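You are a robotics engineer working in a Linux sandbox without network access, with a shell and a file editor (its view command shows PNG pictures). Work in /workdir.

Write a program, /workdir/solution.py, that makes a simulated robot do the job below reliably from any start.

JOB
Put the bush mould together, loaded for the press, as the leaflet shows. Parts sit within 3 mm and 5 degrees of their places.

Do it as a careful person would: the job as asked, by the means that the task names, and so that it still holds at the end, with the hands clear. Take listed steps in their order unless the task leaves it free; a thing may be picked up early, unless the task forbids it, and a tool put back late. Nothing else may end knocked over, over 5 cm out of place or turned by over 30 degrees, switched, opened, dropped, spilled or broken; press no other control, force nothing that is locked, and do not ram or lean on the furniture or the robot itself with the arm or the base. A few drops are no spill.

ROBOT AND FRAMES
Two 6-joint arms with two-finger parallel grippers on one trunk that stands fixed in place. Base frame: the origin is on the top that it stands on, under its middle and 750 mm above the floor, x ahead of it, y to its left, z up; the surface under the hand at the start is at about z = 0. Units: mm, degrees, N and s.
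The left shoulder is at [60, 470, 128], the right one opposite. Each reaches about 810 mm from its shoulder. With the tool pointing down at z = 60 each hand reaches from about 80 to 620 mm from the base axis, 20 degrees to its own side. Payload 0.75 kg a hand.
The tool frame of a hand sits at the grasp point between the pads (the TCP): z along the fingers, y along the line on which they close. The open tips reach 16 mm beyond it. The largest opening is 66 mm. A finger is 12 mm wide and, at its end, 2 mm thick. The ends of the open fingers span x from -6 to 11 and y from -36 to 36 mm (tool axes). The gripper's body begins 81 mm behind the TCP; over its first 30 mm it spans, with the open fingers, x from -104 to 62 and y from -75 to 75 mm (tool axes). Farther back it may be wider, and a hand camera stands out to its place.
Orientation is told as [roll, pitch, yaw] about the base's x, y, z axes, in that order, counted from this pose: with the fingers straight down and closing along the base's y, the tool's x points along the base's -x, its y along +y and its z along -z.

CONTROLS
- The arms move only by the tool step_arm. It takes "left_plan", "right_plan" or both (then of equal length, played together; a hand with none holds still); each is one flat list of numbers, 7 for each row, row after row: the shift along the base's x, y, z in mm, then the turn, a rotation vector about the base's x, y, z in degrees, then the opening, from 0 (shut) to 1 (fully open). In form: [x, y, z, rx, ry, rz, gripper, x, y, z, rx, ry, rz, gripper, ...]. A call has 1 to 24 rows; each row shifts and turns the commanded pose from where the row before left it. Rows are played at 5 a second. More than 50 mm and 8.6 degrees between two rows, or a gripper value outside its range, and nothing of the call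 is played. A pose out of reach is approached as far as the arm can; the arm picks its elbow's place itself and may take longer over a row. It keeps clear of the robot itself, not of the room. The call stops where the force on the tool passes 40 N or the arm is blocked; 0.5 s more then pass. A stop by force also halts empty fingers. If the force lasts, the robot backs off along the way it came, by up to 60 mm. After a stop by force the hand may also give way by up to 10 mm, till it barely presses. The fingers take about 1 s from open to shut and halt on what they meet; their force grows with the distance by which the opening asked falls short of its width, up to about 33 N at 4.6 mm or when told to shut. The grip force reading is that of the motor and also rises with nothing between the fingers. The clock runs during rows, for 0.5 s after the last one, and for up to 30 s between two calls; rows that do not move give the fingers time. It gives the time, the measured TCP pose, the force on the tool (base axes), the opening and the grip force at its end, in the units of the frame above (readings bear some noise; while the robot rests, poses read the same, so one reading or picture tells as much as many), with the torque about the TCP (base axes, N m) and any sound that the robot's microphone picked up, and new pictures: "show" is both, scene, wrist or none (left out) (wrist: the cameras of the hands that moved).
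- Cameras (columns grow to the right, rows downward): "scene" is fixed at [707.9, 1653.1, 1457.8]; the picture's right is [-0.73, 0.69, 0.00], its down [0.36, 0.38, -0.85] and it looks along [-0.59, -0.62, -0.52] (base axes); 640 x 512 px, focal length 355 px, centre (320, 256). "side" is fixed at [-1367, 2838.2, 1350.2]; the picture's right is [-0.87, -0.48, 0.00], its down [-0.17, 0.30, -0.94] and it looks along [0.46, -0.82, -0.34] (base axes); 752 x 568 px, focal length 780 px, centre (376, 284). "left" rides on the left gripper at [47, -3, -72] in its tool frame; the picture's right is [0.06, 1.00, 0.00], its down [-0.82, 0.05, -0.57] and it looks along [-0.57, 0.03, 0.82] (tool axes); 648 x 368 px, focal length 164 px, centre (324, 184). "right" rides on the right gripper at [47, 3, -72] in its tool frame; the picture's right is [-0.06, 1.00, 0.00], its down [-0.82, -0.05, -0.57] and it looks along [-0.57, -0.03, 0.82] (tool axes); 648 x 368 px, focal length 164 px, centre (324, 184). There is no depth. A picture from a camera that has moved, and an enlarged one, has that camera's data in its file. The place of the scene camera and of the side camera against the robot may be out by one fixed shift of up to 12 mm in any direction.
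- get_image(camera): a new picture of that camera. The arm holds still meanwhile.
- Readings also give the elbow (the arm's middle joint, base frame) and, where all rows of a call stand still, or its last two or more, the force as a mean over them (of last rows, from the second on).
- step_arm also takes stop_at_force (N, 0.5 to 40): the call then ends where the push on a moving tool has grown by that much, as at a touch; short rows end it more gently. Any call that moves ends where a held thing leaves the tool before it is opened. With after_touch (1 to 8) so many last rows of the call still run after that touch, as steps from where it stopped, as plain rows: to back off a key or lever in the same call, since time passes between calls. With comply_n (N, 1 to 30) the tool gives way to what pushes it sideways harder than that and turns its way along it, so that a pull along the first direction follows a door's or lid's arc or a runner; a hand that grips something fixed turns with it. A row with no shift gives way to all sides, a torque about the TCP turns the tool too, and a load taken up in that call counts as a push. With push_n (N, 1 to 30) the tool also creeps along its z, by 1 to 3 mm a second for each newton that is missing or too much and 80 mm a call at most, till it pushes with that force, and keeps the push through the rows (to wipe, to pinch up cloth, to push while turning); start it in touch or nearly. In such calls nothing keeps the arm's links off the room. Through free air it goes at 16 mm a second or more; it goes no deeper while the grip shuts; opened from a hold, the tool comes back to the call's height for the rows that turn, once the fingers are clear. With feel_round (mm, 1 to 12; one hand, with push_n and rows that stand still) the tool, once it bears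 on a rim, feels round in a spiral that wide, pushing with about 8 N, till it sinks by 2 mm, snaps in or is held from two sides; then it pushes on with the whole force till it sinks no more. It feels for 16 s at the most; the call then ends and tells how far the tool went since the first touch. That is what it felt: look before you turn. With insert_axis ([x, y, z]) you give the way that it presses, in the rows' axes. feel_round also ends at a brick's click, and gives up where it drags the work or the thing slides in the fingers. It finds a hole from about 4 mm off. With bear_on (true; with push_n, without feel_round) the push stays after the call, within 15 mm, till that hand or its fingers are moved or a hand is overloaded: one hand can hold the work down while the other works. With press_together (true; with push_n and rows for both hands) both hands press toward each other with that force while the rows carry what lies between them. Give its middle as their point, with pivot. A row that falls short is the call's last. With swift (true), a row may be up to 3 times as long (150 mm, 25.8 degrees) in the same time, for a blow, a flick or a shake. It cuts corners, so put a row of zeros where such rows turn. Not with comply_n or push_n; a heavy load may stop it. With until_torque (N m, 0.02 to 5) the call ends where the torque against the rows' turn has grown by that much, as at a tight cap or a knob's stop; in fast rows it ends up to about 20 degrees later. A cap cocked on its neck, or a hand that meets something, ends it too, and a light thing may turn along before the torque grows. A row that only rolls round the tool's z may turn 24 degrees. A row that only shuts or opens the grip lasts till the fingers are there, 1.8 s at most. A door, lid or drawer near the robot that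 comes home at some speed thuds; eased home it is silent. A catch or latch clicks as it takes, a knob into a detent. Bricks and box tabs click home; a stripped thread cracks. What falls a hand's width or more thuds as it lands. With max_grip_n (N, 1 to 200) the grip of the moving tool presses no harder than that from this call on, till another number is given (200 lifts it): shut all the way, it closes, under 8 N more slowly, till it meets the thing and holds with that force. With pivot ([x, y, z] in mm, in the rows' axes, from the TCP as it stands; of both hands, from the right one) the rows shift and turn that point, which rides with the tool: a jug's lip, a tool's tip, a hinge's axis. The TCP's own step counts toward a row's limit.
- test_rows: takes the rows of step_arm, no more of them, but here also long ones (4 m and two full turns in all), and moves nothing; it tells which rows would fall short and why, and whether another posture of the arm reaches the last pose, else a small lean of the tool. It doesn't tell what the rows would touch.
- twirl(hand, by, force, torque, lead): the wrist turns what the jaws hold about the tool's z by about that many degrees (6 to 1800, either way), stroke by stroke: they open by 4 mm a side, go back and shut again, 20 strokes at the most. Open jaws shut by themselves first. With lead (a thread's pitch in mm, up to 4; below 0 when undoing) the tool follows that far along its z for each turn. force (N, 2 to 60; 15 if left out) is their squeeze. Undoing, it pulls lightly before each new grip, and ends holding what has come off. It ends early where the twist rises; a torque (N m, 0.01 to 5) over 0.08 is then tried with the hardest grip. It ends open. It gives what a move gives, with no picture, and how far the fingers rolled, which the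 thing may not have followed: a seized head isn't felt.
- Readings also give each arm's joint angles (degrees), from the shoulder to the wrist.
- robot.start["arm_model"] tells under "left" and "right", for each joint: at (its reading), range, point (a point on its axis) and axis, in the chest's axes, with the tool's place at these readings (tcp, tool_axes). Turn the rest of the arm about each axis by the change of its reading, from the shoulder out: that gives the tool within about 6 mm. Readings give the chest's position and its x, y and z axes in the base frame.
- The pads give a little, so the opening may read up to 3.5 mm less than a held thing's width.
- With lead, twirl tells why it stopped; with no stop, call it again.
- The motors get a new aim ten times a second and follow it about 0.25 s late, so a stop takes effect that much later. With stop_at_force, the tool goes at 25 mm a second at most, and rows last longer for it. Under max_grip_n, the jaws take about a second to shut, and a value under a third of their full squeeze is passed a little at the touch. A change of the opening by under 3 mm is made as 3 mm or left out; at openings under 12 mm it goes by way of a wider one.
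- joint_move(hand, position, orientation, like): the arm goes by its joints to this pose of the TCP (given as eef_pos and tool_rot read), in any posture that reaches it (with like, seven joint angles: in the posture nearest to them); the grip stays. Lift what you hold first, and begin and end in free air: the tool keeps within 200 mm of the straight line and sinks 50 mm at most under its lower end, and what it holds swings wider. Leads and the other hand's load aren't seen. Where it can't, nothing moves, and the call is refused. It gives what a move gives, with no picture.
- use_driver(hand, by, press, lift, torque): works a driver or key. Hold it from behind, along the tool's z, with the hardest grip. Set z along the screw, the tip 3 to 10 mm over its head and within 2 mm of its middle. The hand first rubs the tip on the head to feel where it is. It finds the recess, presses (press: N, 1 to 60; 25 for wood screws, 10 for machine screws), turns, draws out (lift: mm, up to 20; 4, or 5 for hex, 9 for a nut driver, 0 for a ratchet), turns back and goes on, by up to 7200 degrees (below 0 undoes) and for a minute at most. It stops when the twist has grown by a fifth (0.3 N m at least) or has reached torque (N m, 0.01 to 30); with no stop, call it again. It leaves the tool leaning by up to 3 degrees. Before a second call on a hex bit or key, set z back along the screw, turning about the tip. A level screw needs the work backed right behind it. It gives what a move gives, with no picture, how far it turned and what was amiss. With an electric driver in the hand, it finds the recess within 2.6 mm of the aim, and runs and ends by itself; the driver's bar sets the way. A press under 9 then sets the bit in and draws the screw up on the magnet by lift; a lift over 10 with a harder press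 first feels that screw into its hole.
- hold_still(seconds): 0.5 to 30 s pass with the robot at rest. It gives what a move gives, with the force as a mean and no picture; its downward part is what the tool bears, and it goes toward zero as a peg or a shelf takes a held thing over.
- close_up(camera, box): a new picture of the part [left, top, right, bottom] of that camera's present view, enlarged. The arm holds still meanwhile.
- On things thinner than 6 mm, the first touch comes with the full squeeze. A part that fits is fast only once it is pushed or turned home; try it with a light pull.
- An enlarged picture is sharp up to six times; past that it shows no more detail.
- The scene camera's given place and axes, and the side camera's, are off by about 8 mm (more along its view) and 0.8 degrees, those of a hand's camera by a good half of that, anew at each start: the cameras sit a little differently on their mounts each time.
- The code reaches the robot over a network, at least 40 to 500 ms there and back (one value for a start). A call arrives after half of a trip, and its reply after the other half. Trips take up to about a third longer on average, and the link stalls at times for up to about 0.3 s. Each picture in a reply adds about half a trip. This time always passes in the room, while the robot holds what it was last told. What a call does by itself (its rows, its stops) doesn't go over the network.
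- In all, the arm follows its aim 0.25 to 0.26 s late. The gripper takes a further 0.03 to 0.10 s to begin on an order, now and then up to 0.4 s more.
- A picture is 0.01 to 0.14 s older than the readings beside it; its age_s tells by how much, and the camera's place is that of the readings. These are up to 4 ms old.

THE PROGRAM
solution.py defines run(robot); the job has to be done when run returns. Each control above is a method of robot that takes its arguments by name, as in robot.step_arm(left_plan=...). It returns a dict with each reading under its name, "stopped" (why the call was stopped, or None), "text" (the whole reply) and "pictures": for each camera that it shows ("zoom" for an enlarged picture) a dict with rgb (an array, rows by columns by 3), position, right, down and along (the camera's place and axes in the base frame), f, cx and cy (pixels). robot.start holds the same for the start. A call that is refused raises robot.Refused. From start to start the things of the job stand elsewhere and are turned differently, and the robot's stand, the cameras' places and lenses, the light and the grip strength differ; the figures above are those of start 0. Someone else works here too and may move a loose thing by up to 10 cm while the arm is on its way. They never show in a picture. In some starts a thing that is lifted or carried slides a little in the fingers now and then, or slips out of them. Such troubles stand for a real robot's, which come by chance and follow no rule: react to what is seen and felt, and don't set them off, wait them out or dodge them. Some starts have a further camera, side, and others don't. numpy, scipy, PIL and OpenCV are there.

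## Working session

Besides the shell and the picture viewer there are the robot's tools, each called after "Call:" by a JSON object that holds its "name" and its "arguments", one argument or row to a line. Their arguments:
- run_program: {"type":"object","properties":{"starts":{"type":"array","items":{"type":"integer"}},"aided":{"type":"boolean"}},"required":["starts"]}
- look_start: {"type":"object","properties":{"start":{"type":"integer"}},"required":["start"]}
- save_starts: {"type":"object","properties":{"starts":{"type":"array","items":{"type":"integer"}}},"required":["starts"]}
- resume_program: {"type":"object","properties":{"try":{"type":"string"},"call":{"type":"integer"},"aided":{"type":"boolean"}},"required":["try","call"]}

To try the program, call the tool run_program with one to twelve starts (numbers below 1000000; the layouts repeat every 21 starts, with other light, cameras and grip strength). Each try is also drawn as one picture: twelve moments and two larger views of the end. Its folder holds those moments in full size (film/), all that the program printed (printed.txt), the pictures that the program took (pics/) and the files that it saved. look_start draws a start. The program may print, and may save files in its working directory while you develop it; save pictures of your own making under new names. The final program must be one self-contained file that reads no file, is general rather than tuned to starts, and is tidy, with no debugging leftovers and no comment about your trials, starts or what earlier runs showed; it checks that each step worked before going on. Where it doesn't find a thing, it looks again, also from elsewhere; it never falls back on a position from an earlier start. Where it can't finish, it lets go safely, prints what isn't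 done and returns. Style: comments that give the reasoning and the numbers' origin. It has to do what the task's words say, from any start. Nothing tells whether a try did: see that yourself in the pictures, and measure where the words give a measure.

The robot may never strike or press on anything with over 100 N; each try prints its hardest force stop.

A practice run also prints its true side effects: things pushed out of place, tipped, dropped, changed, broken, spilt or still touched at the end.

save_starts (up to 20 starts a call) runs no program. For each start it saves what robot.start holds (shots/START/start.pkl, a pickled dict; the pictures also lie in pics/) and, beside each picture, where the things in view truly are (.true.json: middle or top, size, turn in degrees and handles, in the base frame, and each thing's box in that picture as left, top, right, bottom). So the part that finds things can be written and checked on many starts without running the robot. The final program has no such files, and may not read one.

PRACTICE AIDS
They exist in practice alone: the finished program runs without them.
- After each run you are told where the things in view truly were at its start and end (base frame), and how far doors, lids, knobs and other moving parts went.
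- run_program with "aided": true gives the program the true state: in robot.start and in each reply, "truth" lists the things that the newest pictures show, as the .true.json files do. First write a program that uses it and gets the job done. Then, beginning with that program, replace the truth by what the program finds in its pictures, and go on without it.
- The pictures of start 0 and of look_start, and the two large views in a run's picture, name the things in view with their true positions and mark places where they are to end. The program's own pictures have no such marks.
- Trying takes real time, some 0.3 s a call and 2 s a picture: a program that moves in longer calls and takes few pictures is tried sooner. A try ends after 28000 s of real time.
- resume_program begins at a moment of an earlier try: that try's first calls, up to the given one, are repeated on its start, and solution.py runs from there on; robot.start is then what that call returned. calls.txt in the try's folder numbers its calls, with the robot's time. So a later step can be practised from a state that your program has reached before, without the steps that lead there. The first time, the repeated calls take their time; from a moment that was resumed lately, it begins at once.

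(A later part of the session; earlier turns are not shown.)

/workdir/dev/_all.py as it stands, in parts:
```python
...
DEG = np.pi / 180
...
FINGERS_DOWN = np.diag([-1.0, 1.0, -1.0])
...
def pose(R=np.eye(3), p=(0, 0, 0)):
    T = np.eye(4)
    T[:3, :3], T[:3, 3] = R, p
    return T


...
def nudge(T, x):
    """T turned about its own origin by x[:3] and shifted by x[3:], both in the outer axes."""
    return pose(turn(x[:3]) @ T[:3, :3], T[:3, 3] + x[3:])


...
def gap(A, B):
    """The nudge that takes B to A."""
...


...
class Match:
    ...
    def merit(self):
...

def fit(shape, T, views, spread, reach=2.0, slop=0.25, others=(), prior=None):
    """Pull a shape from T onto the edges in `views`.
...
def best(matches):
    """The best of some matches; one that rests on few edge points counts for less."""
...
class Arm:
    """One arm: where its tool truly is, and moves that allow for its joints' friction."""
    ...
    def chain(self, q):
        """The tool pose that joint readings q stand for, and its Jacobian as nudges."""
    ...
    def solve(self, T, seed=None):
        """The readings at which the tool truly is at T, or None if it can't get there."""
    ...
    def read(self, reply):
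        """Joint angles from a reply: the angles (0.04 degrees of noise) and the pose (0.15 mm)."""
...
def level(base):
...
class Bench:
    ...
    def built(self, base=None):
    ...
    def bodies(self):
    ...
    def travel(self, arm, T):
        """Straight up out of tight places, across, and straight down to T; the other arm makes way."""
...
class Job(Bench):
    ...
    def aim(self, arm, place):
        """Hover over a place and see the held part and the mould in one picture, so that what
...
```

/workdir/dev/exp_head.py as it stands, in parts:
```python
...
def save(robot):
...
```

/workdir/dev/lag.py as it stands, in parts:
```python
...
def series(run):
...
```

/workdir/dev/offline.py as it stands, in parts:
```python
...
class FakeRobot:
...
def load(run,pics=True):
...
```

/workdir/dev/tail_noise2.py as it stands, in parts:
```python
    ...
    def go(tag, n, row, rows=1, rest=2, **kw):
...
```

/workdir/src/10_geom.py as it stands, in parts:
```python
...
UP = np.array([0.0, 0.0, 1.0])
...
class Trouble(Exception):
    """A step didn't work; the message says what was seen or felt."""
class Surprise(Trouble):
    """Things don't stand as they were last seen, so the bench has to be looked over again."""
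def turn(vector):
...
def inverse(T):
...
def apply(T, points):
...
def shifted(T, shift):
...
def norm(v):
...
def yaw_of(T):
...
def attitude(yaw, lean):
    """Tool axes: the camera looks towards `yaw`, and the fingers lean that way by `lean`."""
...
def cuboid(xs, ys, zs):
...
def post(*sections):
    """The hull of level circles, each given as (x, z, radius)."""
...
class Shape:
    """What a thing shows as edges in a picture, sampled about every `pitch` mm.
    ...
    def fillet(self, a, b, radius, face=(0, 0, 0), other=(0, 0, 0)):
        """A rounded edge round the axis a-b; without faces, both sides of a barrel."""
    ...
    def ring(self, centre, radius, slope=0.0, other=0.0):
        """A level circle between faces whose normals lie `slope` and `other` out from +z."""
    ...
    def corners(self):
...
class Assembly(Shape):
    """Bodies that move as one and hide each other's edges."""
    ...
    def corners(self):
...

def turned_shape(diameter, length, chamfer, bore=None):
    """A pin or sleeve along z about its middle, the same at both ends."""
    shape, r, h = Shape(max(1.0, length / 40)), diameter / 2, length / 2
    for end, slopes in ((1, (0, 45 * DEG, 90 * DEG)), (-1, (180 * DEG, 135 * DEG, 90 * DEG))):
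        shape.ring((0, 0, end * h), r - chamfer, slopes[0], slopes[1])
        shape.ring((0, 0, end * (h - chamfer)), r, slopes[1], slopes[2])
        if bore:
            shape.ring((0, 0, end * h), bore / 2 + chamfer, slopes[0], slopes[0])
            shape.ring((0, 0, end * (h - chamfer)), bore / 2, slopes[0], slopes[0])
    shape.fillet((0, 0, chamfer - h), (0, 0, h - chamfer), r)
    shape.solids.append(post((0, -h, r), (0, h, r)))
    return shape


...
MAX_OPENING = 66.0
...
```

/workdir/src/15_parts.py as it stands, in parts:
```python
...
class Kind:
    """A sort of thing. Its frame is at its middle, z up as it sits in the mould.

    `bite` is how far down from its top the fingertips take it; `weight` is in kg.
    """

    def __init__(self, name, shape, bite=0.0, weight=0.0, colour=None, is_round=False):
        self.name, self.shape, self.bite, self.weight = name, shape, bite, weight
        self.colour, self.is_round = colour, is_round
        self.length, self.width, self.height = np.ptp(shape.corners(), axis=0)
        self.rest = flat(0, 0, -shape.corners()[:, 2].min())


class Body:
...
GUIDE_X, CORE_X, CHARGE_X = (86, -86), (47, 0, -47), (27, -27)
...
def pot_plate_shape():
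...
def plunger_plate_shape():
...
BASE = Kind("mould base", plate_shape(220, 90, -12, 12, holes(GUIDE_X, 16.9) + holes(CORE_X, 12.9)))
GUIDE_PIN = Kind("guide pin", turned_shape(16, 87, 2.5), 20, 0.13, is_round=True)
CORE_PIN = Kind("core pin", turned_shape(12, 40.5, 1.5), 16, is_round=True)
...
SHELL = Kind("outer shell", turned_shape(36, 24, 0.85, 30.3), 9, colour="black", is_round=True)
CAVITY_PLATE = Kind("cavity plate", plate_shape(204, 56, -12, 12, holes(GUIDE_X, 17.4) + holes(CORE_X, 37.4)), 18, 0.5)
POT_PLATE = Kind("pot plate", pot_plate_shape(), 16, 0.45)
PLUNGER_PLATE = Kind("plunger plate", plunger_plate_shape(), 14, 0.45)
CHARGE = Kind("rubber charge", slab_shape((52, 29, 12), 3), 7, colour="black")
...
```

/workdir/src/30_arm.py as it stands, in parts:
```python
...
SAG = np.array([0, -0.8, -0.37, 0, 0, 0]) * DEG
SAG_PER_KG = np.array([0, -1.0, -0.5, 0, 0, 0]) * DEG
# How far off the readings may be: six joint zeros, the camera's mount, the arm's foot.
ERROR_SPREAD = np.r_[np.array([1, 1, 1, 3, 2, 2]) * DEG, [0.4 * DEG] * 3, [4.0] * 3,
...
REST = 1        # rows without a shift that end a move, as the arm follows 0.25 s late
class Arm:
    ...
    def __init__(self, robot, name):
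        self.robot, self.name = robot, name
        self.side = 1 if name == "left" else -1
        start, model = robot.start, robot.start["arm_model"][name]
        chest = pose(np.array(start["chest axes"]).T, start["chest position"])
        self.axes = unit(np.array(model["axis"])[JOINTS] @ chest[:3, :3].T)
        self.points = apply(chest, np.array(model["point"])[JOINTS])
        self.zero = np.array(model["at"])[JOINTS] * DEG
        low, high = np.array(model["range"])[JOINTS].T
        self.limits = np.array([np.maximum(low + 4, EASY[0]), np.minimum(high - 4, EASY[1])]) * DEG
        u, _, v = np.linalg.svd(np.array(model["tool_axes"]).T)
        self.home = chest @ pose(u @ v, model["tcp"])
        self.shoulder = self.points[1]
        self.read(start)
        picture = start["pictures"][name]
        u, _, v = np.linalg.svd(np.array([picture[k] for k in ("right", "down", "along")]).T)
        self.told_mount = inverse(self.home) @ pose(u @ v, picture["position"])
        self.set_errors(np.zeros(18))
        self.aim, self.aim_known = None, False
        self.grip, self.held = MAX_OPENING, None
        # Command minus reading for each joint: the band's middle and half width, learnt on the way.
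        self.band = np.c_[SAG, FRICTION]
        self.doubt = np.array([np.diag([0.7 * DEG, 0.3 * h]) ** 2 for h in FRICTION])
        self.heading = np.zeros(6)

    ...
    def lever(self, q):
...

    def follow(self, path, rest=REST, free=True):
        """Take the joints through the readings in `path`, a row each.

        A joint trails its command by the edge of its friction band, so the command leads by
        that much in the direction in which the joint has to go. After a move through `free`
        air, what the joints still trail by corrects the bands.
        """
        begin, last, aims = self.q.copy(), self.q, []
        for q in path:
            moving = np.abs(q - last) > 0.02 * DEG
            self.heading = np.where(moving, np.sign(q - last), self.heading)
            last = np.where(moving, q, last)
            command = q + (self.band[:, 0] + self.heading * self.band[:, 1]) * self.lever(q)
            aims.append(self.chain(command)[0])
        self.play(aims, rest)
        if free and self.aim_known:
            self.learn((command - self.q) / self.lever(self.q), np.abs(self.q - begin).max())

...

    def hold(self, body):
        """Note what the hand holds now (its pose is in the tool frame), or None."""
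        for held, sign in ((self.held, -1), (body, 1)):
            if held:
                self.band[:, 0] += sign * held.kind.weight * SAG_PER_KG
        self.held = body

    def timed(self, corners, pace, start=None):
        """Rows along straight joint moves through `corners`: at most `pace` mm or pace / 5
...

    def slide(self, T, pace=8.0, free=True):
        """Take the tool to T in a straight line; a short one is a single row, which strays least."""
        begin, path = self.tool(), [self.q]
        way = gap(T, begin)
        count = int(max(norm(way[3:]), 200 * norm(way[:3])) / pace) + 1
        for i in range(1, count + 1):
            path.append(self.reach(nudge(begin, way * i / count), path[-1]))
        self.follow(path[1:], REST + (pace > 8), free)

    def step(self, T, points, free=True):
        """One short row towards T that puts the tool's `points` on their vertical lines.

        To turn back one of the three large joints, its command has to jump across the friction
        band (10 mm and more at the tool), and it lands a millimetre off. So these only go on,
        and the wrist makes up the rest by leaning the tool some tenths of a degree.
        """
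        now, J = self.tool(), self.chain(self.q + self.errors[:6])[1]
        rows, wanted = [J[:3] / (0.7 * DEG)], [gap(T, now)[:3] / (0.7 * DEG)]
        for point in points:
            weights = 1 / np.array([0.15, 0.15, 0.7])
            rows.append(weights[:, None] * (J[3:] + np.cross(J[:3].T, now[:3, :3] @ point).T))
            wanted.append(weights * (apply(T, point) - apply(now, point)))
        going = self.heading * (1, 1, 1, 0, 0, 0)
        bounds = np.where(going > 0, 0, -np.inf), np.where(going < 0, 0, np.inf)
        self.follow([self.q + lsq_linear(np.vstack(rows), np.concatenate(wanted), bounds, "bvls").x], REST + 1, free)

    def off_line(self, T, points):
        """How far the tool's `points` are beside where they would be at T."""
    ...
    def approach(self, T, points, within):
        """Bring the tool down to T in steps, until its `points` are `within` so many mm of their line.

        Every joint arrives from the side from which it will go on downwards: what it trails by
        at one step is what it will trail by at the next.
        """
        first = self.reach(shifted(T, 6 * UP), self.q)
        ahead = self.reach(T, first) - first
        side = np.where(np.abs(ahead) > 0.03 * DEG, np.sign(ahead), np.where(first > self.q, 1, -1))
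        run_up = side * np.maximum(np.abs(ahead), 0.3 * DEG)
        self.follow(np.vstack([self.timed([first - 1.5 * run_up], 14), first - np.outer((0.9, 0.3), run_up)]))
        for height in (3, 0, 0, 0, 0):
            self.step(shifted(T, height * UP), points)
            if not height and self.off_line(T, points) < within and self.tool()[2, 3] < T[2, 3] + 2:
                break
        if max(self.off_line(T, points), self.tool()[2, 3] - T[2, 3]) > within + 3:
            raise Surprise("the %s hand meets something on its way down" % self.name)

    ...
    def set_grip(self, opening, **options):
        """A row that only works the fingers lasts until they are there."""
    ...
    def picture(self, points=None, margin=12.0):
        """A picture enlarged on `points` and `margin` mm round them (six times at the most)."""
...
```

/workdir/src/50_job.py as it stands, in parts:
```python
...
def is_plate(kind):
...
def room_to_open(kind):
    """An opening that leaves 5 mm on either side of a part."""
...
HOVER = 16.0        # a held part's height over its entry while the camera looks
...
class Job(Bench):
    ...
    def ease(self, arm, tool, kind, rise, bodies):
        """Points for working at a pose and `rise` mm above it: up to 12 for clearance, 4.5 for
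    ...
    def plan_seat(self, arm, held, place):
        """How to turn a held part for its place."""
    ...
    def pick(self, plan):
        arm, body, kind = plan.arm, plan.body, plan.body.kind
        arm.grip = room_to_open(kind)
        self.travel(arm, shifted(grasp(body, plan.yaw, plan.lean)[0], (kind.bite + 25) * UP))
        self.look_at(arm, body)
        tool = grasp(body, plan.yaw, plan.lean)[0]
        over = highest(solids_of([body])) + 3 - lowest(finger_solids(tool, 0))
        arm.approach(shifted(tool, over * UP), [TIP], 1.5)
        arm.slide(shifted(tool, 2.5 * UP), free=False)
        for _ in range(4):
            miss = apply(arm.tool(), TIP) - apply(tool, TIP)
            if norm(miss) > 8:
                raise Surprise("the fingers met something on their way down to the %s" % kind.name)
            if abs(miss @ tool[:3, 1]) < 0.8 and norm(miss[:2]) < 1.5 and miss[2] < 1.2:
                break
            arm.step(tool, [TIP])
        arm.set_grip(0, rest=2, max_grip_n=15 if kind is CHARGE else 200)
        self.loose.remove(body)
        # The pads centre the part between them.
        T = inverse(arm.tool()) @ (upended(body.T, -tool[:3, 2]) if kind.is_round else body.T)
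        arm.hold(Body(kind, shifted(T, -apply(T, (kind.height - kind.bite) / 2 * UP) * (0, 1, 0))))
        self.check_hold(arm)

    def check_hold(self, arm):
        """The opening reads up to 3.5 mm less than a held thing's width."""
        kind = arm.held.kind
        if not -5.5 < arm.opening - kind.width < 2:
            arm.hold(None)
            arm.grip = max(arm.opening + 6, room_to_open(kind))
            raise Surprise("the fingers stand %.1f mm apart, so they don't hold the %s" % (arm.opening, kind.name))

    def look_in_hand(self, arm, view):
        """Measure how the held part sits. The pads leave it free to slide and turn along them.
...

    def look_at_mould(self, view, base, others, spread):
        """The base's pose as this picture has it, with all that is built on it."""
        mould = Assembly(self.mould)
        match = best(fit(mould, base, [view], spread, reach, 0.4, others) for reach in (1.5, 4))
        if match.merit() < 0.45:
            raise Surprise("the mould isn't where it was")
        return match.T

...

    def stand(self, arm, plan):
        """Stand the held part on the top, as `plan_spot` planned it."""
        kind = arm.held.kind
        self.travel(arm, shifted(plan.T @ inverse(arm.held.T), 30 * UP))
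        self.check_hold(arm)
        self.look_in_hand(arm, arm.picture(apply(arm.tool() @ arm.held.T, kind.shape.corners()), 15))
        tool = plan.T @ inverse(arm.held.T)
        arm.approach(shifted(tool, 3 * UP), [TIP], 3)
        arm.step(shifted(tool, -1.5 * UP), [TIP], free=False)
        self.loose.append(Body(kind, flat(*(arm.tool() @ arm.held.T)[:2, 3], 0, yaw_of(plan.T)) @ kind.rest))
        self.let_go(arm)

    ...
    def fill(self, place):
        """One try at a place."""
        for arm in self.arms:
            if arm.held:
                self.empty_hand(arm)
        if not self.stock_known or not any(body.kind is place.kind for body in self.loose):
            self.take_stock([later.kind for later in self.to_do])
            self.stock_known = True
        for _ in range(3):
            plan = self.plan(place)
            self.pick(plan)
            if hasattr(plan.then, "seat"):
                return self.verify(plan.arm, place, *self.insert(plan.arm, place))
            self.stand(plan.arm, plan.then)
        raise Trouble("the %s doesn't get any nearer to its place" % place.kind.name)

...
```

View /tmp/v.png

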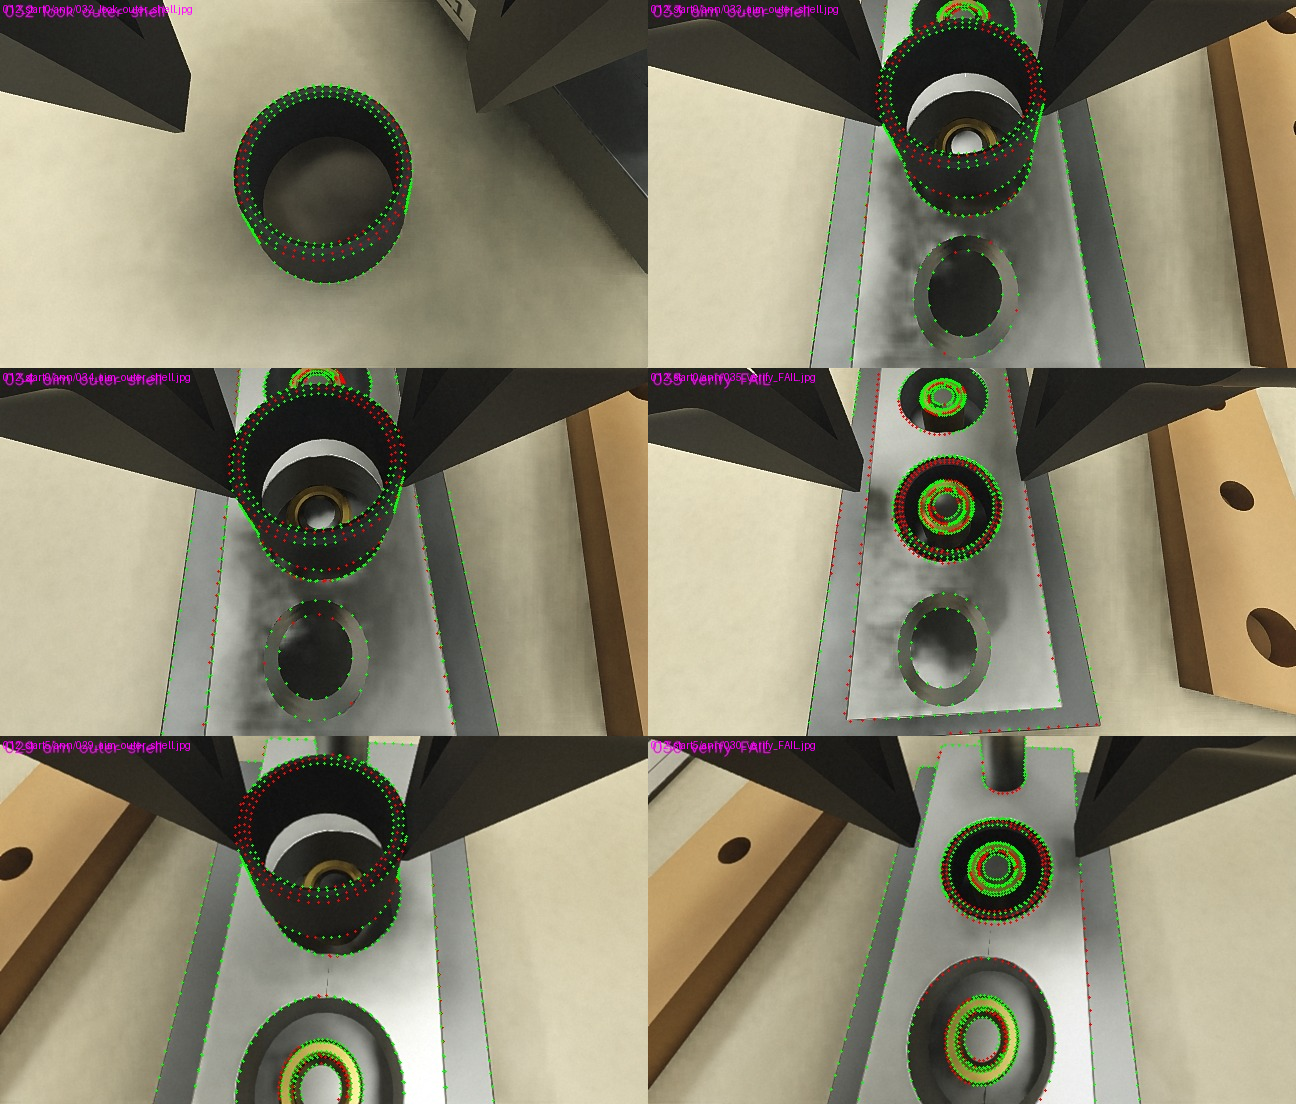

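```bash
cd /workdir; cat dev/lag.py; cat > dev/an21.py <<'E'
from offline import *
rows=[]
for run in ('012_start0','012_start5','011_start0'):
    start,log=load(run,False);rb=FakeRobot(start);arms={n:Arm(rb,n) for n in('left','right')};aim={}
    for i,(n,kw,r,tag) in enumerate(log):
        if n=='joint_move':
            aim[kw['hand']]=pose(Rotation.from_euler('xyz',kw['orientation'],degrees=True).as_matrix()@FINGERS_DOWN,kw['position'])
        if n=='step_arm':
            h='left' if 'left_plan' in kw else 'right';a=arms[h]
            if h not in aim: continue
            for row in np.reshape(kw[h+'_plan'],(-1,7)): aim[h]=nudge(aim[h],np.r_[row[3:6]*DEG,row[:3]])
            if r['stopped']: del aim[h];continue
            a.read(r);q=a.q.copy()
            for _ in range(8):
                T,J=a.chain(q);q=q+np.linalg.solve(J,gap(aim[h],T))
            J=a.chain(a.q)[1]
            tau=J.T@np.r_[np.array(r[h+'_wrist_torque'])*1000,r[h+'_contact_force']]/1000
            rows.append(np.r_[(q-a.q)/DEG,tau,a.q/DEG,h=='left'])
R=np.array(rows);np.save('/tmp/stiff.npy',R);print(len(R))
for j in range(6):
    ok=R[:,14]>45
    A=np.c_[R[ok,6+j],np.ones(ok.sum())];c=np.linalg.lstsq(A,R[ok,j],rcond=None)[0]
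    print(j,'deg per Nm',c,'resid',(A@c-R[ok,j]).std().round(3),'lag sd',R[ok,j].std().round(3),'tau sd',R[ok,6+j].std().round(3),'tau pct',np.percentile(R[ok,6+j],[2,10,50,90,98]))
E
cd dev; python3 an21.py
```

```text
from offline import *
def series(run):
    start,log=load(run,False);rb=FakeRobot(start);arms={n:Arm(rb,n) for n in('left','right')};out=[]
    for i,(n,kw,r,tag) in enumerate(log):
        if n=='joint_move':
            a=arms[kw['hand']];a.aim=pose(Rotation.from_euler('xyz',kw['orientation'],degrees=True).as_matrix()@FINGERS_DOWN,kw['position']);rows=np.zeros((0,7))
        elif n=='step_arm':
            a=arms['left' if 'left_plan' in kw else 'right'];rows=np.reshape(kw[a.name+'_plan'],(-1,7))
            for row in rows: a.aim=nudge(a.aim,np.r_[row[3:6]*DEG,row[:3]])
        else: continue
        a.read(r);c=a.q.copy()
        for _ in range(6):
            T,J=a.chain(c);c=c+np.linalg.solve(J,gap(a.aim,T))
        out.append(dict(i=i+1,arm=a.name,rows=rows,c=c/DEG,q=a.q/DEG,F=a.force,open=a.opening,t=r['time_s'],raw=np.array(r[a.name+'_joint angles'])[JOINTS],tq=r[a.name+'_wrist_torque'],tag=tag))
    return out,arms
if __name__=='__main__':
    S,_=series(sys.argv[1]);last={}
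    for s in S:
        p=last.get(s['arm']);last[s['arm']]=s
        if p is None or not int(sys.argv[2])<=s['i']<=int(sys.argv[3]): continue
        f=lambda v:' '.join('%5.2f'%x for x in np.clip(v,-9.99,9.99))
        print('%3d %s %2d | dc %s | dq %s | lag %s | %.1f'%(s['i'],s['arm'][0],len(s['rows']),f(s['c']-p['c']),f(s['q']-p['q']),f(s['c']-s['q']),s['t']-p['t']))
911
0 deg per Nm [-0.12  0.03] resid 0.179 lag sd 0.182 tau sd 0.272 tau pct [-0.56 -0.31  0.    0.32  0.62]
1 deg per Nm [-0.21 -0.69] resid 0.479 lag sd 0.608 tau sd 1.746 tau pct [-6.48 -1.61 -0.54  0.92  1.81]
2 deg per Nm [-0.15 -0.32] resid 0.37 lag sd 0.427 tau sd 1.406 tau pct [-3.88 -1.98 -0.64  1.42  2.32]
3 deg per Nm [-0.2  -0.02] resid 0.194 lag sd 0.196 tau sd 0.13 tau pct [-0.28 -0.14  0.01  0.15  0.27]
4 deg per Nm [-0.08 -0.1 ] resid 0.325 lag sd 0.33 tau sd 0.734 tau pct [-1.47 -0.99  0.02  1.04  1.62]
5 deg per Nm [-0.93  0.04] resid 0.264 lag sd 0.265 tau sd 0.027 tau pct [-0.05 -0.03  0.    0.04  0.06]
```

```bash
cd /workdir/dev; cat > an22.py <<'E'
from lag import *
S,arms=series(sys.argv[1])
for s in S:
    if not int(sys.argv[2])<=s['i']<=int(sys.argv[3]): continue
    a=arms[s['arm']];T,J=a.chain(s['q']*DEG);Tc=a.chain(s['c']*DEG)[0]
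    tau=J.T@np.r_[np.array(s['tq'])*1000,s['F']]/1000
    f=lambda v:' '.join('%5.2f'%x for x in v)
    print(s['i'],'lag',f(s['c']-s['q']),'| tau',f(tau),'| F',s['F'],'| p',T[:3,3].round(1),'cmd-p',(Tc-T)[:3,3].round(1))
E
python3 an22.py 012_start0 309 334; python3 an22.py 012_start0 388 410
```

```text
310 lag -0.05 -2.34 -0.28  0.24 -0.11  0.08 | tau -0.04  0.99 -0.43 -0.05 -1.20 -0.01 | F [ 2.2 -5.5 -2.2] | p [278.8 -92.9  87.9] cmd-p [ 0.6 -2.2 26.5]
311 lag -0.03 -2.26 -0.58 -0.29 -0.07  0.26 | tau -0.02 -1.21 -3.46  0.07 -3.39  0.00 | F [  6.6 -16.9   1. ] | p [278.2 -92.   82.5] cmd-p [ 2.4 -2.6 27.2]
312 lag -0.01 -2.23 -0.62 -0.15  0.05  0.11 | tau -0.47 -0.68 -3.13 -0.09 -3.31  0.02 | F [  7.1 -16.1   0. ] | p [279.9 -92.4  80.3] cmd-p [ 1.7 -2.6 27.2]
313 lag -0.03 -2.19 -0.63 -0.11  0.01 -0.21 | tau -0.09  1.60  0.10 -0.10 -0.93 -0.00 | F [ 1.7 -4.  -3.3] | p [277.9 -92.   80.5] cmd-p [ 1.8 -2.8 26.8]
314 lag -0.01 -2.17  0.06 -0.07 -0.42 -0.04 | tau -0.35 -0.62 -2.08 -0.08 -2.09  0.01 | F [  4.7 -10.4   0.5] | p [280.6 -92.8  84.3] cmd-p [ 1.2 -2.2 22.9]
315 lag -0.01 -2.10 -0.45 -0.03  0.03  0.32 | tau  0.54 -0.72 -2.79  0.13 -2.85 -0.02 | F [  4.7 -14.5   0.2] | p [279.  -92.5  78.6] cmd-p [ 1.2 -2.4 24.8]
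316 lag -0.00 -2.08  0.14 -0.13 -0.21  0.14 | tau  0.14 -0.40 -2.06  0.05 -2.16 -0.01 | F [  4.1 -11.1   0. ] | p [279.9 -93.3  79.1] cmd-p [ 1.1 -1.4 21.3]
317 lag -0.02 -2.09  0.88 -0.10 -0.96  0.34 | tau -0.04 -1.99 -2.95 -0.00 -2.25 -0.02 | F [  4.4 -11.    2.6] | p [280.4 -94.3  77.8] cmd-p [ 1.2 -1.6 17.6]
318 lag  0.01 -1.86  0.74  0.02 -0.66  0.07 | tau  0.17 -0.57 -1.29  0.05 -1.11 -0.01 | F [ 2.1 -6.1  0.7] | p [281.  -95.   77.7] cmd-p [ 0.3 -1.2 15.7]
319 lag  0.03 -0.15  1.83  0.00 -0.86 -0.17 | tau  0.37 -8.84 -4.67  0.11 -0.17 -0.00 | F [-0.8  0.4 15. ] | p [282.2 -97.7  77.8] cmd-p [-1.4  2.8 -8.6]
320 lag -0.06 -2.03  2.99  0.10 -1.95  0.04 | tau  0.02 -5.30 -2.86 -0.02 -0.14 -0.02 | F [ 0.2 -0.5  9.1] | p [ 283.2 -100.5   78. ] cmd-p [-0.2  1.3  5.3]
321 lag  0.00 -0.97  0.11 -0.02 -0.04 -0.05 | tau -0.41  1.51  2.49 -0.13  2.30 -0.01 | F [-3.8 11.6 -2. ] | p [ 283.6 -101.2   90.9] cmd-p [ 0.2 -0.3  9.8]
322 lag  0.01 -2.72  0.20  0.02 -0.23  0.16 | tau -0.07 -0.84 -2.95 -0.08 -3.27 -0.04 | F [  6.4 -16.    0.6] | p [279.6 -93.9  91.4] cmd-p [ 0.3 -1.3 27.7]
324 lag -0.04 -2.66  0.40 -0.32 -0.46 -0.14 | tau -0.70 -0.83 -2.60 -0.14 -2.42  0.04 | F [  5.8 -11.8   0.8] | p [278.8 -91.9  88. ] cmd-p [ 2.  -0.8 26. ]
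325 lag -0.00 -2.42 -0.27  0.12 -0.02 -0.19 | tau  0.04 -0.70 -3.05  0.05 -2.94 -0.00 | F [  5.7 -14.6   0.2] | p [281.2 -90.4  81.9] cmd-p [ 0.5 -2.3 27.2]
326 lag -0.02 -2.41 -0.42  0.06  0.18  0.14 | tau -0.24 -0.76 -3.13 -0.08 -2.94  0.03 | F [  6.1 -14.7   0.3] | p [279.  -92.   79.4] cmd-p [ 0.8 -2.1 27.8]
327 lag -0.01 -2.44 -0.36 -0.08  0.16  0.22 | tau -0.20  1.06 -0.52 -0.03 -1.24 -0.01 | F [ 2.5 -5.4 -2.5] | p [279.3 -91.   80. ] cmd-p [ 1.1 -1.8 27.7]
328 lag  0.00 -2.35 -0.39 -0.11 -0.11 -0.12 | tau  0.51  1.00 -0.40  0.18 -1.06 -0.01 | F [ 1.1 -5.1 -2.3] | p [279.4 -91.   80.7] cmd-p [ 1.4 -2.7 27.2]
329 lag -0.02 -2.34 -0.17  0.05 -0.38  0.07 | tau -0.01  0.44 -0.98  0.05 -1.27  0.00 | F [ 2.7 -6.8 -1.1] | p [279.9 -91.3  81.4] cmd-p [ 1.2 -3.  26. ]
330 lag  0.00 -2.33  0.18  0.13 -0.39  0.21 | tau  0.38 -0.30 -2.39  0.08 -2.37 -0.03 | F [  4.2 -12.4  -0.3] | p [280.2 -92.5  77.9] cmd-p [ 0.4 -2.3 23.8]
331 lag -0.03 -0.31  0.64  0.15 -0.94 -0.03 | tau  0.21 -7.83 -4.23  0.14 -0.21 -0.03 | F [-0.4  0.3 13.4] | p [280.6 -93.7  77.4] cmd-p [ 0.3 -1.1  0.2]
332 lag -0.01 -0.29  0.96  0.05 -1.31 -0.24 | tau -0.07 -7.33 -3.27 -0.03  0.55 -0.08 | F [-1.3  4.  12.9] | p [280.5 -93.7  77.3] cmd-p [ 0.4 -1.2 -1.7]
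333 lag -0.07 -0.01  0.89 -0.20 -1.45  0.11 | tau -0.36 -7.79 -2.78  0.01  1.27 -0.04 | F [-2.5  8.4 13.9] | p [279.3 -93.7  74.8] cmd-p [ 2.  -1.  -4.1]
334 lag -0.03 -0.56 -0.13  0.08 -0.39  0.04 | tau -0.47 -1.49  0.49 -0.14  1.28 -0.02 | F [-2.   7.4  3. ] | p [279.3 -93.8  74.8] cmd-p [ 0.9 -2.1  7. ]
388 lag -0.13 -0.33 -0.10  0.19 -0.03 -0.07 | tau  0.21 -0.60 -0.68 -0.01 -0.06 -0.01 | F [0.2 1.4 1.7] | p [273.4 -81.2  80.1] cmd-p [0.7 0.6 3. ]
389 lag -0.19 -0.34 -0.04  0.18 -0.20 -0.08 | tau  0.09 -0.95 -0.55 -0.02  0.14 -0.00 | F [-0.2  0.1  2.5] | p [273.4 -82.1  77.4] cmd-p [1.4 0.6 2.8]
390 lag -0.09 -0.37 -0.09  0.17 -0.21  0.02 | tau  0.01 -0.96 -1.09 -0.08 -0.20 -0.00 | F [0.9 1.7 2.4] | p [274.6 -82.9  76.6] cmd-p [0.8 1.3 3.3]
391 lag -0.10 -0.36 -0.17  0.36 -0.21 -0.05 | tau -0.03 -1.12 -0.79 -0.07  0.07 -0.01 | F [0.3 0.4 2.9] | p [274.5 -83.   76.3] cmd-p [0.5 1.8 3.6]
392 lag  0.07 -0.36 -0.17 -0.28 -0.23  0.37 | tau  0.46 -0.57 -0.14  0.08  0.32 -0.05 | F [-1.1  0.   1.9] | p [273.5 -82.3  76.1] cmd-p [1.2 1.7 3.7]
393 lag  0.05 -0.15 -0.08 -0.62 -0.06  0.58 | tau  0.00 -3.34 -1.97  0.02  0.16  0.03 | F [-0.3 -0.4  7.9] | p [274.5 -81.2  74.6] cmd-p [1.8 0.1 1.7]
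394 lag  0.04  0.34  0.03 -0.40 -0.65  0.26 | tau  0.14 -6.55 -2.79  0.02  1.10  0.05 | F [-2.7 -3.9 16.1] | p [274.9 -81.1  74. ] cmd-p [ 1.6  1.2 -2.6]
395 lag -0.04  0.48  0.17 -0.11 -0.77 -0.28 | tau  0.15 -7.04 -2.78 -0.02  1.34  0.03 | F [-3.2 -4.9 17.4] | p [274.5 -80.3  73.7] cmd-p [ 1.1  0.9 -4.4]
396 lag -0.08  0.87  0.31 -0.09 -0.95 -0.17 | tau  0.55 -8.45 -2.81  0.10  1.91  0.02 | F [-5.5 -7.2 21. ] | p [274.6 -79.6  72.5] cmd-p [ 1.   0.2 -8.1]
397 lag -0.02 -0.49  0.06 -0.11 -0.49  0.24 | tau -0.03 -1.28  0.56  0.04  1.08  0.00 | F [-2.2 -4.1  3.9] | p [274.5 -79.3  72.6] cmd-p [1.3 1.5 3.7]
398 lag  0.02 -1.77 -1.00 -0.11  0.46  0.27 | tau -0.14  1.61  0.92 -0.01 -0.17  0.01 | F [ 0.4  0.1 -4. ] | p [275.3 -78.3  86.9] cmd-p [ 2.3  4.  19. ]
399 lag  0.16 -0.30 -0.15 -0.21 -0.22  0.30 | tau  0.04 -0.91 -0.99 -0.02 -0.17  0.04 | F [0.6 1.5 2.3] | p [275.5 -83.3  91.6] cmd-p [0.3 1.9 3.2]
401 lag  0.53 -0.31  0.06 -0.55 -0.34  0.39 | tau -0.25 -1.10 -0.78 -0.12  0.06  0.01 | F [0.7 0.2 2.8] | p [276.1 -80.1  83.2] cmd-p [-1.5  2.3  2.3]
402 lag  0.35 -0.21 -0.18 -0.24 -0.07 -0.05 | tau  0.01 -0.28 -0.07 -0.01  0.19  0.04 | F [-0.2 -0.1  1. ] | p [273.9 -79.8  77.3] cmd-p [-1.1  2.2  2.6]
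403 lag  0.36 -0.27 -0.07 -0.25 -0.20 -0.12 | tau -0.01 -0.68 -0.55  0.04  0.03  0.05 | F [0.2 0.6 1.8] | p [274.2 -79.7  74.6] cmd-p [-1.1  2.2  2.5]
404 lag  0.35 -0.17  0.18 -0.16 -0.48 -0.09 | tau -0.17 -4.59 -2.68 -0.11  0.27  0.08 | F [-0.1 -0.5 10.8] | p [274.6 -79.4  72.1] cmd-p [-1.6  1.9  0.5]
405 lag  0.34  0.42  0.21 -0.20 -0.91 -0.03 | tau  0.01 -7.40 -3.55 -0.18  0.98  0.04 | F [-1.9 -3.1 17.8] | p [274.5 -79.6  71.9] cmd-p [-1.2  2.5 -4.2]
406 lag  0.26  0.61  0.21  0.08 -1.03 -0.04 | tau  0.18 -8.22 -3.43 -0.20  1.44  0.03 | F [-3.3 -4.9 20. ] | p [274.2 -79.6  71.4] cmd-p [-1.3  2.7 -5.7]
407 lag  0.11  0.04 -0.11  0.07 -0.43  0.05 | tau  0.19 -5.23 -2.29 -0.23  0.90 -0.03 | F [-1.8 -2.4 13. ] | p [274.5 -80.2  60.3] cmd-p [-0.1  2.4  0.3]
408 lag  0.16 -0.26 -0.08 -0.16 -0.19  0.05 | tau  0.12 -3.99 -1.71 -0.15  0.63 -0.01 | F [-1.5 -2.1  9.7] | p [274.5 -80.2  60.3] cmd-p [-0.   1.7  2.5]
409 lag  0.16 -0.16  0.02 -0.11 -0.39 -0.01 | tau  0.26 -4.63 -2.30 -0.15  0.58  0.00 | F [-1.4 -1.2 11.3] | p [274.6 -80.3  60.3] cmd-p [-0.1  1.8  1.2]
410 lag -0.06 -0.16  0.04 -0.15 -0.37 -0.06 | tau  0.55 -4.79 -2.40  0.10  0.49  0.09 | F [-2.2 -1.  11.4] | p [273.1 -79.2  60.5] cmd-p [1.3 0.7 1.1]
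```

```bash
cd /workdir; python3 - <<'E'
import re
def sub(path, old, new):
    s=open(path).read(); assert s.count(old)==1,(path,old[:60],s.count(old)); open(path,'w').write(s.replace(old,new))

# through-bore ring
sub('src/10_geom.py','''def turned_shape(diameter, length, chamfer, bore=None):
    """A pin or sleeve along z about its middle, the same at both ends."""
    shape, r, h = Shape(max(1.0, length / 40)), diameter / 2, length / 2
    for end, slopes in ((1, (0, 45 * DEG, 90 * DEG)), (-1, (180 * DEG, 135 * DEG, 90 * DEG))):
        shape.ring((0, 0, end * h), r - chamfer, slopes[0], slopes[1])
        shape.ring((0, 0, end * (h - chamfer)), r, slopes[1], slopes[2])
        if bore:
            shape.ring((0, 0, end * h), bore / 2 + chamfer, slopes[0], slopes[0])
            shape.ring((0, 0, end * (h - chamfer)), bore / 2, slopes[0], slopes[0])
    shape.fillet((0, 0, chamfer - h), (0, 0, h - chamfer), r)
    shape.solids.append(post((0, -h, r), (0, h, r)))
    return shape
''','''class Turned(Shape):
    """A pin or sleeve along z about its middle, the same at both ends."""

    def __init__(self, diameter, length, chamfer, bore=0.0):
        super().__init__(max(1.0, length / 40))
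        r, h, self.bore = diameter / 2, length / 2, bore
        for end, slopes in ((1, (0, 45 * DEG, 90 * DEG)), (-1, (180 * DEG, 135 * DEG, 90 * DEG))):
            self.ring((0, 0, end * h), r - chamfer, slopes[0], slopes[1])
            self.ring((0, 0, end * (h - chamfer)), r, slopes[1], slopes[2])
            if bore:
                self.ring((0, 0, end * h), bore / 2 + chamfer, slopes[0], slopes[0])
                self.ring((0, 0, end * (h - chamfer)), bore / 2, slopes[0], slopes[0])
        self.fillet((0, 0, chamfer - h), (0, 0, h - chamfer), r)
        self.solids.append(post((0, -h, r), (0, h, r)))

    def edges(self, eye):
        """The bore's far end shows through its near one: on a black part, the clearest edge."""
        points, along = super().edges(eye)
        far = self.sharp[(np.abs(np.linalg.norm(self.sharp[:, 0, :2], axis=1) - self.bore / 2) < 0.01)
                         & (self.sharp[:, 0, 2] * eye[2] < 0)]
        rays = eye - far[:, 0]
        near = far[:, 0] - 2 * far[:, 0, 2:] * rays / rays[:, 2:]
        far = far[np.linalg.norm(near[:, :2], axis=1) < self.bore / 2 - 0.3]
        return np.vstack([points, far[:, 0]]), np.vstack([along, far[:, 1]])
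''')
s=open('src/15_parts.py').read().replace('turned_shape(','Turned(');open('src/15_parts.py','w').write(s)

# force-consistent pushes
sub('src/30_arm.py','''SAG_PER_KG = np.array([0, -1.0, -0.5, 0, 0, 0]) * DEG
''','''# How far a joint gives for each N mm, from its lag under a load and against a stop.
GIVE = np.array([0.25, 0.25, 0.2, 0.4, 0.4, 1.0]) * DEG / 1000
''')
sub('src/30_arm.py','''    def follow(self, path, rest=REST, free=True):
        """Take the joints through the readings in `path`, a row each.

        A joint trails its command by the edge of its friction band, so the command leads by
        that much in the direction in which the joint has to go. After a move through `free`
        air, what the joints still trail by corrects the bands.
        """
        begin, last, aims = self.q.copy(), self.q, []
        for q in path:
            moving = np.abs(q - last) > 0.02 * DEG
            self.heading = np.where(moving, np.sign(q - last), self.heading)
            last = np.where(moving, q, last)
            command = q + (self.band[:, 0] + self.heading * self.band[:, 1]) * self.lever(q)
            aims.append(self.chain(command)[0])
''','''    def follow(self, path, rest=REST, free=True, push=0.0):
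        """Take the joints through the readings in `path`, a row each.

        A joint trails its command by the edge of its friction band, so the command leads by
        that much in the direction in which the joint has to go. It also leads by what each
        joint gives under the load, less a `push` (N) that then acts straight down. After a move
        through `free` air, what the joints still trail by corrects the bands.
        """
        begin, last, aims = self.q.copy(), self.q, []
        lift = (self.held.kind.weight if self.held else 0) - push
        for q in path:
            moving = np.abs(q - last) > 0.02 * DEG
            self.heading = np.where(moving, np.sign(q - last), self.heading)
            last = np.where(moving, q, last)
            command = q + (self.band[:, 0] + self.heading * self.band[:, 1]) * self.lever(q)
            aims.append(self.chain(command + GIVE * self.chain(q)[1][5] * lift)[0])
''')
sub('src/30_arm.py','''    def hold(self, body):
        """Note what the hand holds now (its pose is in the tool frame), or None."""
        for held, sign in ((self.held, -1), (body, 1)):
            if held:
                self.band[:, 0] += sign * held.kind.weight * SAG_PER_KG
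        self.held = body

''','')
sub('src/30_arm.py','''        self.grip, self.held = MAX_OPENING, None
''','''        self.grip = MAX_OPENING
        self.held = None        # a Body, with its pose in the tool frame
''')
sub('src/30_arm.py','''    def slide(self, T, pace=8.0, free=True):''','''    def slide(self, T, pace=8.0, free=True, push=0.0):''')
sub('src/30_arm.py','''REST + (pace > 8), free)''','''REST + (pace > 8), free, push)''')
sub('src/30_arm.py','''    def step(self, T, points, free=True):''','''    def step(self, T, points, free=True, push=0.0):''')
sub('src/30_arm.py','''        self.follow([self.q + lsq_linear(np.vstack(rows), np.concatenate(wanted), bounds, "bvls").x], REST + 1, free)
''','''        change = lsq_linear(np.vstack(rows), np.concatenate(wanted), bounds, "bvls").x
        self.follow([self.q + change], REST + 1, free, push)
''')
sub('src/30_arm.py','''        if max(self.off_line(T, points), self.tool()[2, 3] - T[2, 3]) > within + 3:''','''        if max(self.off_line(T, points), self.tool()[2, 3] - T[2, 3]) > 7:''')
sub('src/15_parts.py','`weight` is in kg.','`weight` is in N.')
sub('src/15_parts.py','20, 0.13, is_round','20, 1.3, is_round')
sub('src/15_parts.py','18, 0.5)','18, 4.9)')
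sub('src/15_parts.py','pot_plate_shape(), 16, 0.45)','pot_plate_shape(), 16, 4.4)')
sub('src/15_parts.py','plunger_plate_shape(), 14, 0.45)','plunger_plate_shape(), 14, 4.4)')
s=open('src/50_job.py').read()
s=s.replace('arm.hold(None)','arm.held = None')
s=s.replace('''arm.hold(Body(kind, shifted(T, -apply(T, (kind.height - kind.bite) / 2 * UP) * (0, 1, 0))))''','''arm.held = Body(kind, shifted(T, -apply(T, (kind.height - kind.bite) / 2 * UP) * (0, 1, 0)))''')
a=s.index('    def look_at_mould(');b=s.index('    def stand(self')
s=s[:a]+'''    def look_at_mould(self, view, kind, load):
        """The base's pose as this picture has it, for a part of a kind that stands as `load`."""
        mould, spread = Assembly(self.mould), np.r_[1.5 * DEG, 1.5 * DEG, 3 * DEG, 6, 6, 4]
        match = best(fit(mould, self.base, [view], spread, reach, 0.4, [load]) for reach in (1.5, 4))
        if match.merit() < 0.45:
            raise Surprise("the mould isn't where it was")
        base = match.T
        if norm((base - self.base)[:2, 3]) > 4:
            self.base = level(base)
        if is_plate(kind):
            return base
        # The plate that takes a small part has a play of its own on the guide pins.
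        support = self.support()
        others = [load] + [body for body in self.built(base) if body.kind is not support.kind]
        spread = np.r_[[0.3 * DEG] * 3, 0.8, 0.8, 0.5]
        return fit(support.shape, base @ support.T, [view], spread, 1.2, 0.2, others).T @ inverse(support.T)

    def aim(self, arm, place):
        """Hover over a place and see the held part and the mould in one picture, so that what
        the arm is off by drops out. Returns the plan and the base's pose as seen."""
        kind = place.kind
        for _ in range(3):
            plan = self.plan_seat(arm, arm.held, place)
            if not plan:
                raise Trouble("the %s can't reach its place as it sits in the hand" % kind.name)
            hover = shifted(self.base @ plan.seat @ inverse(arm.held.T), (place.entry + HOVER) * UP)
            if is_plate(kind):
                # A plate would hide the mould, so it hovers beside it.
                sides = [shifted(hover, side * self.base[:3, 1] + 10 * UP) for side in (80, -80)]
                hover = max(sides, key=lambda T: self.ease(arm, T, kind, 10, self.bodies()))
            self.travel(arm, hover)
            self.check_hold(arm)
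            before = arm.held.T
            around = apply(self.base @ place.T, cuboid((-45, 45), (-30, 30), (0, 12)).corners)
            view = arm.picture(None if is_plate(kind) else np.vstack([around, apply(arm.tool() @ before, kind.shape.corners())]), 4)
            self.look_in_hand(arm, view)
            base = self.look_at_mould(view, kind, Body(kind, view.tool @ arm.held.T))
            if norm(gap(arm.held.T, before)[:3]) < 6 * DEG:
                return plan, base
        raise Trouble("the %s keeps turning in the fingers" % kind.name)

    def enter(self, arm, mouth, leading, within):
        """Start the held part into its place; tells whether it went in.

        With the tool at `mouth`, the part's `leading` points are level with what guides it. Each
        step strays by about 0.6 mm, so the part is only pushed while it is `within` so many mm of
        its line, and else moved across. A chamfer may need 10 N to draw it in.
        """
        arm.approach(shifted(mouth, 2.5 * UP), leading, within)
        self.check_hold(arm)
        push = 0
        for _ in range(14):
            height = arm.tool()[2, 3] - mouth[2, 3]
            if height < -3.5 or push > 12:
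                break
            if height > -1.5 and arm.off_line(mouth, leading) > within + 0.3:
                arm.step(shifted(mouth, min(height + 0.3, 2) * UP), leading, free=False)
            else:
                arm.step(shifted(mouth, (min(height, 0) - 2.5) * UP), leading, False, push)
                push += 4 * (arm.tool()[2, 3] - mouth[2, 3] > min(height, 0) - 1)
        return height < -3.5

    def lower(self, arm, goal):
        """Down along the tool's own line to the height of `goal`; tells whether it got there.

        The soft joints push with about 1.5 N for each mm that the command lies beyond what the
        part meets, so 10 mm at a time stays gentle.
        """
        line, push = arm.tool(), 0
        while push <= 8:
            height = arm.tool()[2, 3]
            if height < goal[2, 3] + 1.5:
                return True
            arm.slide(shifted(line, (max(goal[2, 3], height - 10) - line[2, 3]) * UP), 11, False, push)
            push = 0 if arm.tool()[2, 3] < height - 1.5 else push + 4
        return arm.tool()[2, 3] < goal[2, 3] + 1.5

    def let_go(self, arm):
        """Take any push off before the fingers open, lest they drop, and rise clear."""
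        kind, arm.held = arm.held.kind, None
        arm.follow([arm.q], free=False)
        arm.set_grip(room_to_open(kind), rest=2)
        arm.slide(shifted(arm.tool(), (kind.bite + 14) * UP), free=False)

    def insert(self, arm, place):
        """Put the held part in its place; returns how it was turned for it."""
        kind = place.kind
        for _ in range(5):
            plan, base = self.aim(arm, place)
            seated = base @ plan.seat @ inverse(arm.held.T)
            mouth = shifted(seated, place.entry * base[:3, 2])
            if is_plate(kind):
                arm.slide(shifted(mouth, (HOVER + 6) * UP), 16)
            leading = apply(arm.held.T, [(x, 0, -kind.height / 2) for x in (GUIDE_X if is_plate(kind) else [0])])
            if self.enter(arm, mouth, leading, 0.9 if is_plate(kind) else 0.6):
                self.lower(arm, shifted(seated, plan.height * UP))
                self.check_hold(arm)
                self.let_go(arm)
                return plan.seat
            print("The %s stopped at the mouth of its place." % kind.name)
            arm.slide(shifted(arm.tool(), HOVER * UP), free=False)
        raise Trouble("the %s doesn't go in" % kind.name)

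    def viewpoints(self, arm, point):
        """Tool poses beside the mould from which the camera looks down on a point at 45 degrees,
        so that heights show as well as shifts; the easiest first."""
        tools = []
        for yaw in yaw_of(self.base) + np.array([90, -90, 55, -55, 125, -125]) * DEG:
            tools.append(pose(attitude(yaw, 0), point + turn(yaw * UP) @ (-85, 0, 60)))
        eases = [self.ease(arm, T, CHARGE, 30, self.bodies()) for T in tools]
        return [tools[i] for i in np.argsort(eases)[::-1] if eases[i] > 10]

    def verify(self, arm, place, seat):
        """Measure the part against the mould. If it sits well it joins it; else it is loose again."""
        kind, middle = place.kind, (self.base @ seat)[:3, 3]
        play = 2.5 if kind is CHARGE else 0.6
        reach = max(50, kind.length / 2)
        self.mould.append(Body(kind, seat))
        try:
            for tool in self.viewpoints(arm, middle)[:2] or [arm.tool()]:
                self.travel(arm, tool)
                self.mould.pop()
                try:
                    view = arm.picture(apply(self.base @ seat, cuboid((-reach, reach), (-35, 35), (-kind.height / 2, kind.height / 2)).corners), 6)
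                    base = self.look_at_mould(view, kind, Body(kind, self.base @ seat))
                    others = self.built(base)
                finally:
                    self.mould.append(Body(kind, seat))
                match = fit(kind.shape, base @ seat, [view], np.r_[1 * DEG, 1 * DEG, play * DEG, play, play, 0.7], 1.5, 0.25, others)
                spread = np.r_[4 * DEG, 4 * DEG, 2 * play * DEG, 2 * play, 2 * play, 8]
                raised = best(fit(kind.shape, shifted(base @ seat, h * UP), [view], spread, 2.0, 0.25, others)
                              for h in np.arange(2, place.entry + 3, 4.0))
                if raised.merit() > match.merit() + 0.05:
                    match = raised
                off = gap(inverse(base) @ match.T, seat)
                if match.merit() > 0.35 and norm(off[3:]) < 2.5 and norm(off[:2] if kind.is_round else off[:3]) < 4 * DEG:
                    self.mould.append(Body(kind, seat))
                    return
        finally:
            self.mould.pop()
        if match.merit() < 0.35:
            raise Surprise("the %s doesn't show in its place" % kind.name)
        self.loose.append(Body(kind, self.base @ inverse(base) @ match.T))
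        raise Trouble("the %s sits %.1f mm and %.1f degrees off its place" % (kind.name, norm(off[3:]), norm(off[:3]) / DEG))

'''+s[b:]
s=s.replace('''return self.verify(plan.arm, place, *self.insert(plan.arm, place))''','''return self.verify(plan.arm, place, self.insert(plan.arm, place))''')
open('src/50_job.py','w').write(s)
E
grep -n "hold(" src/*.py
```

```text
src/50_job.py:220:        self.check_hold(arm)
src/50_job.py:222:    def check_hold(self, arm):
src/50_job.py:284:            self.check_hold(arm)
src/50_job.py:302:        self.check_hold(arm)
src/50_job.py:349:                self.check_hold(arm)
src/50_job.py:402:        self.check_hold(arm)
src/50_job.py:412:        self.check_hold(arm)
```

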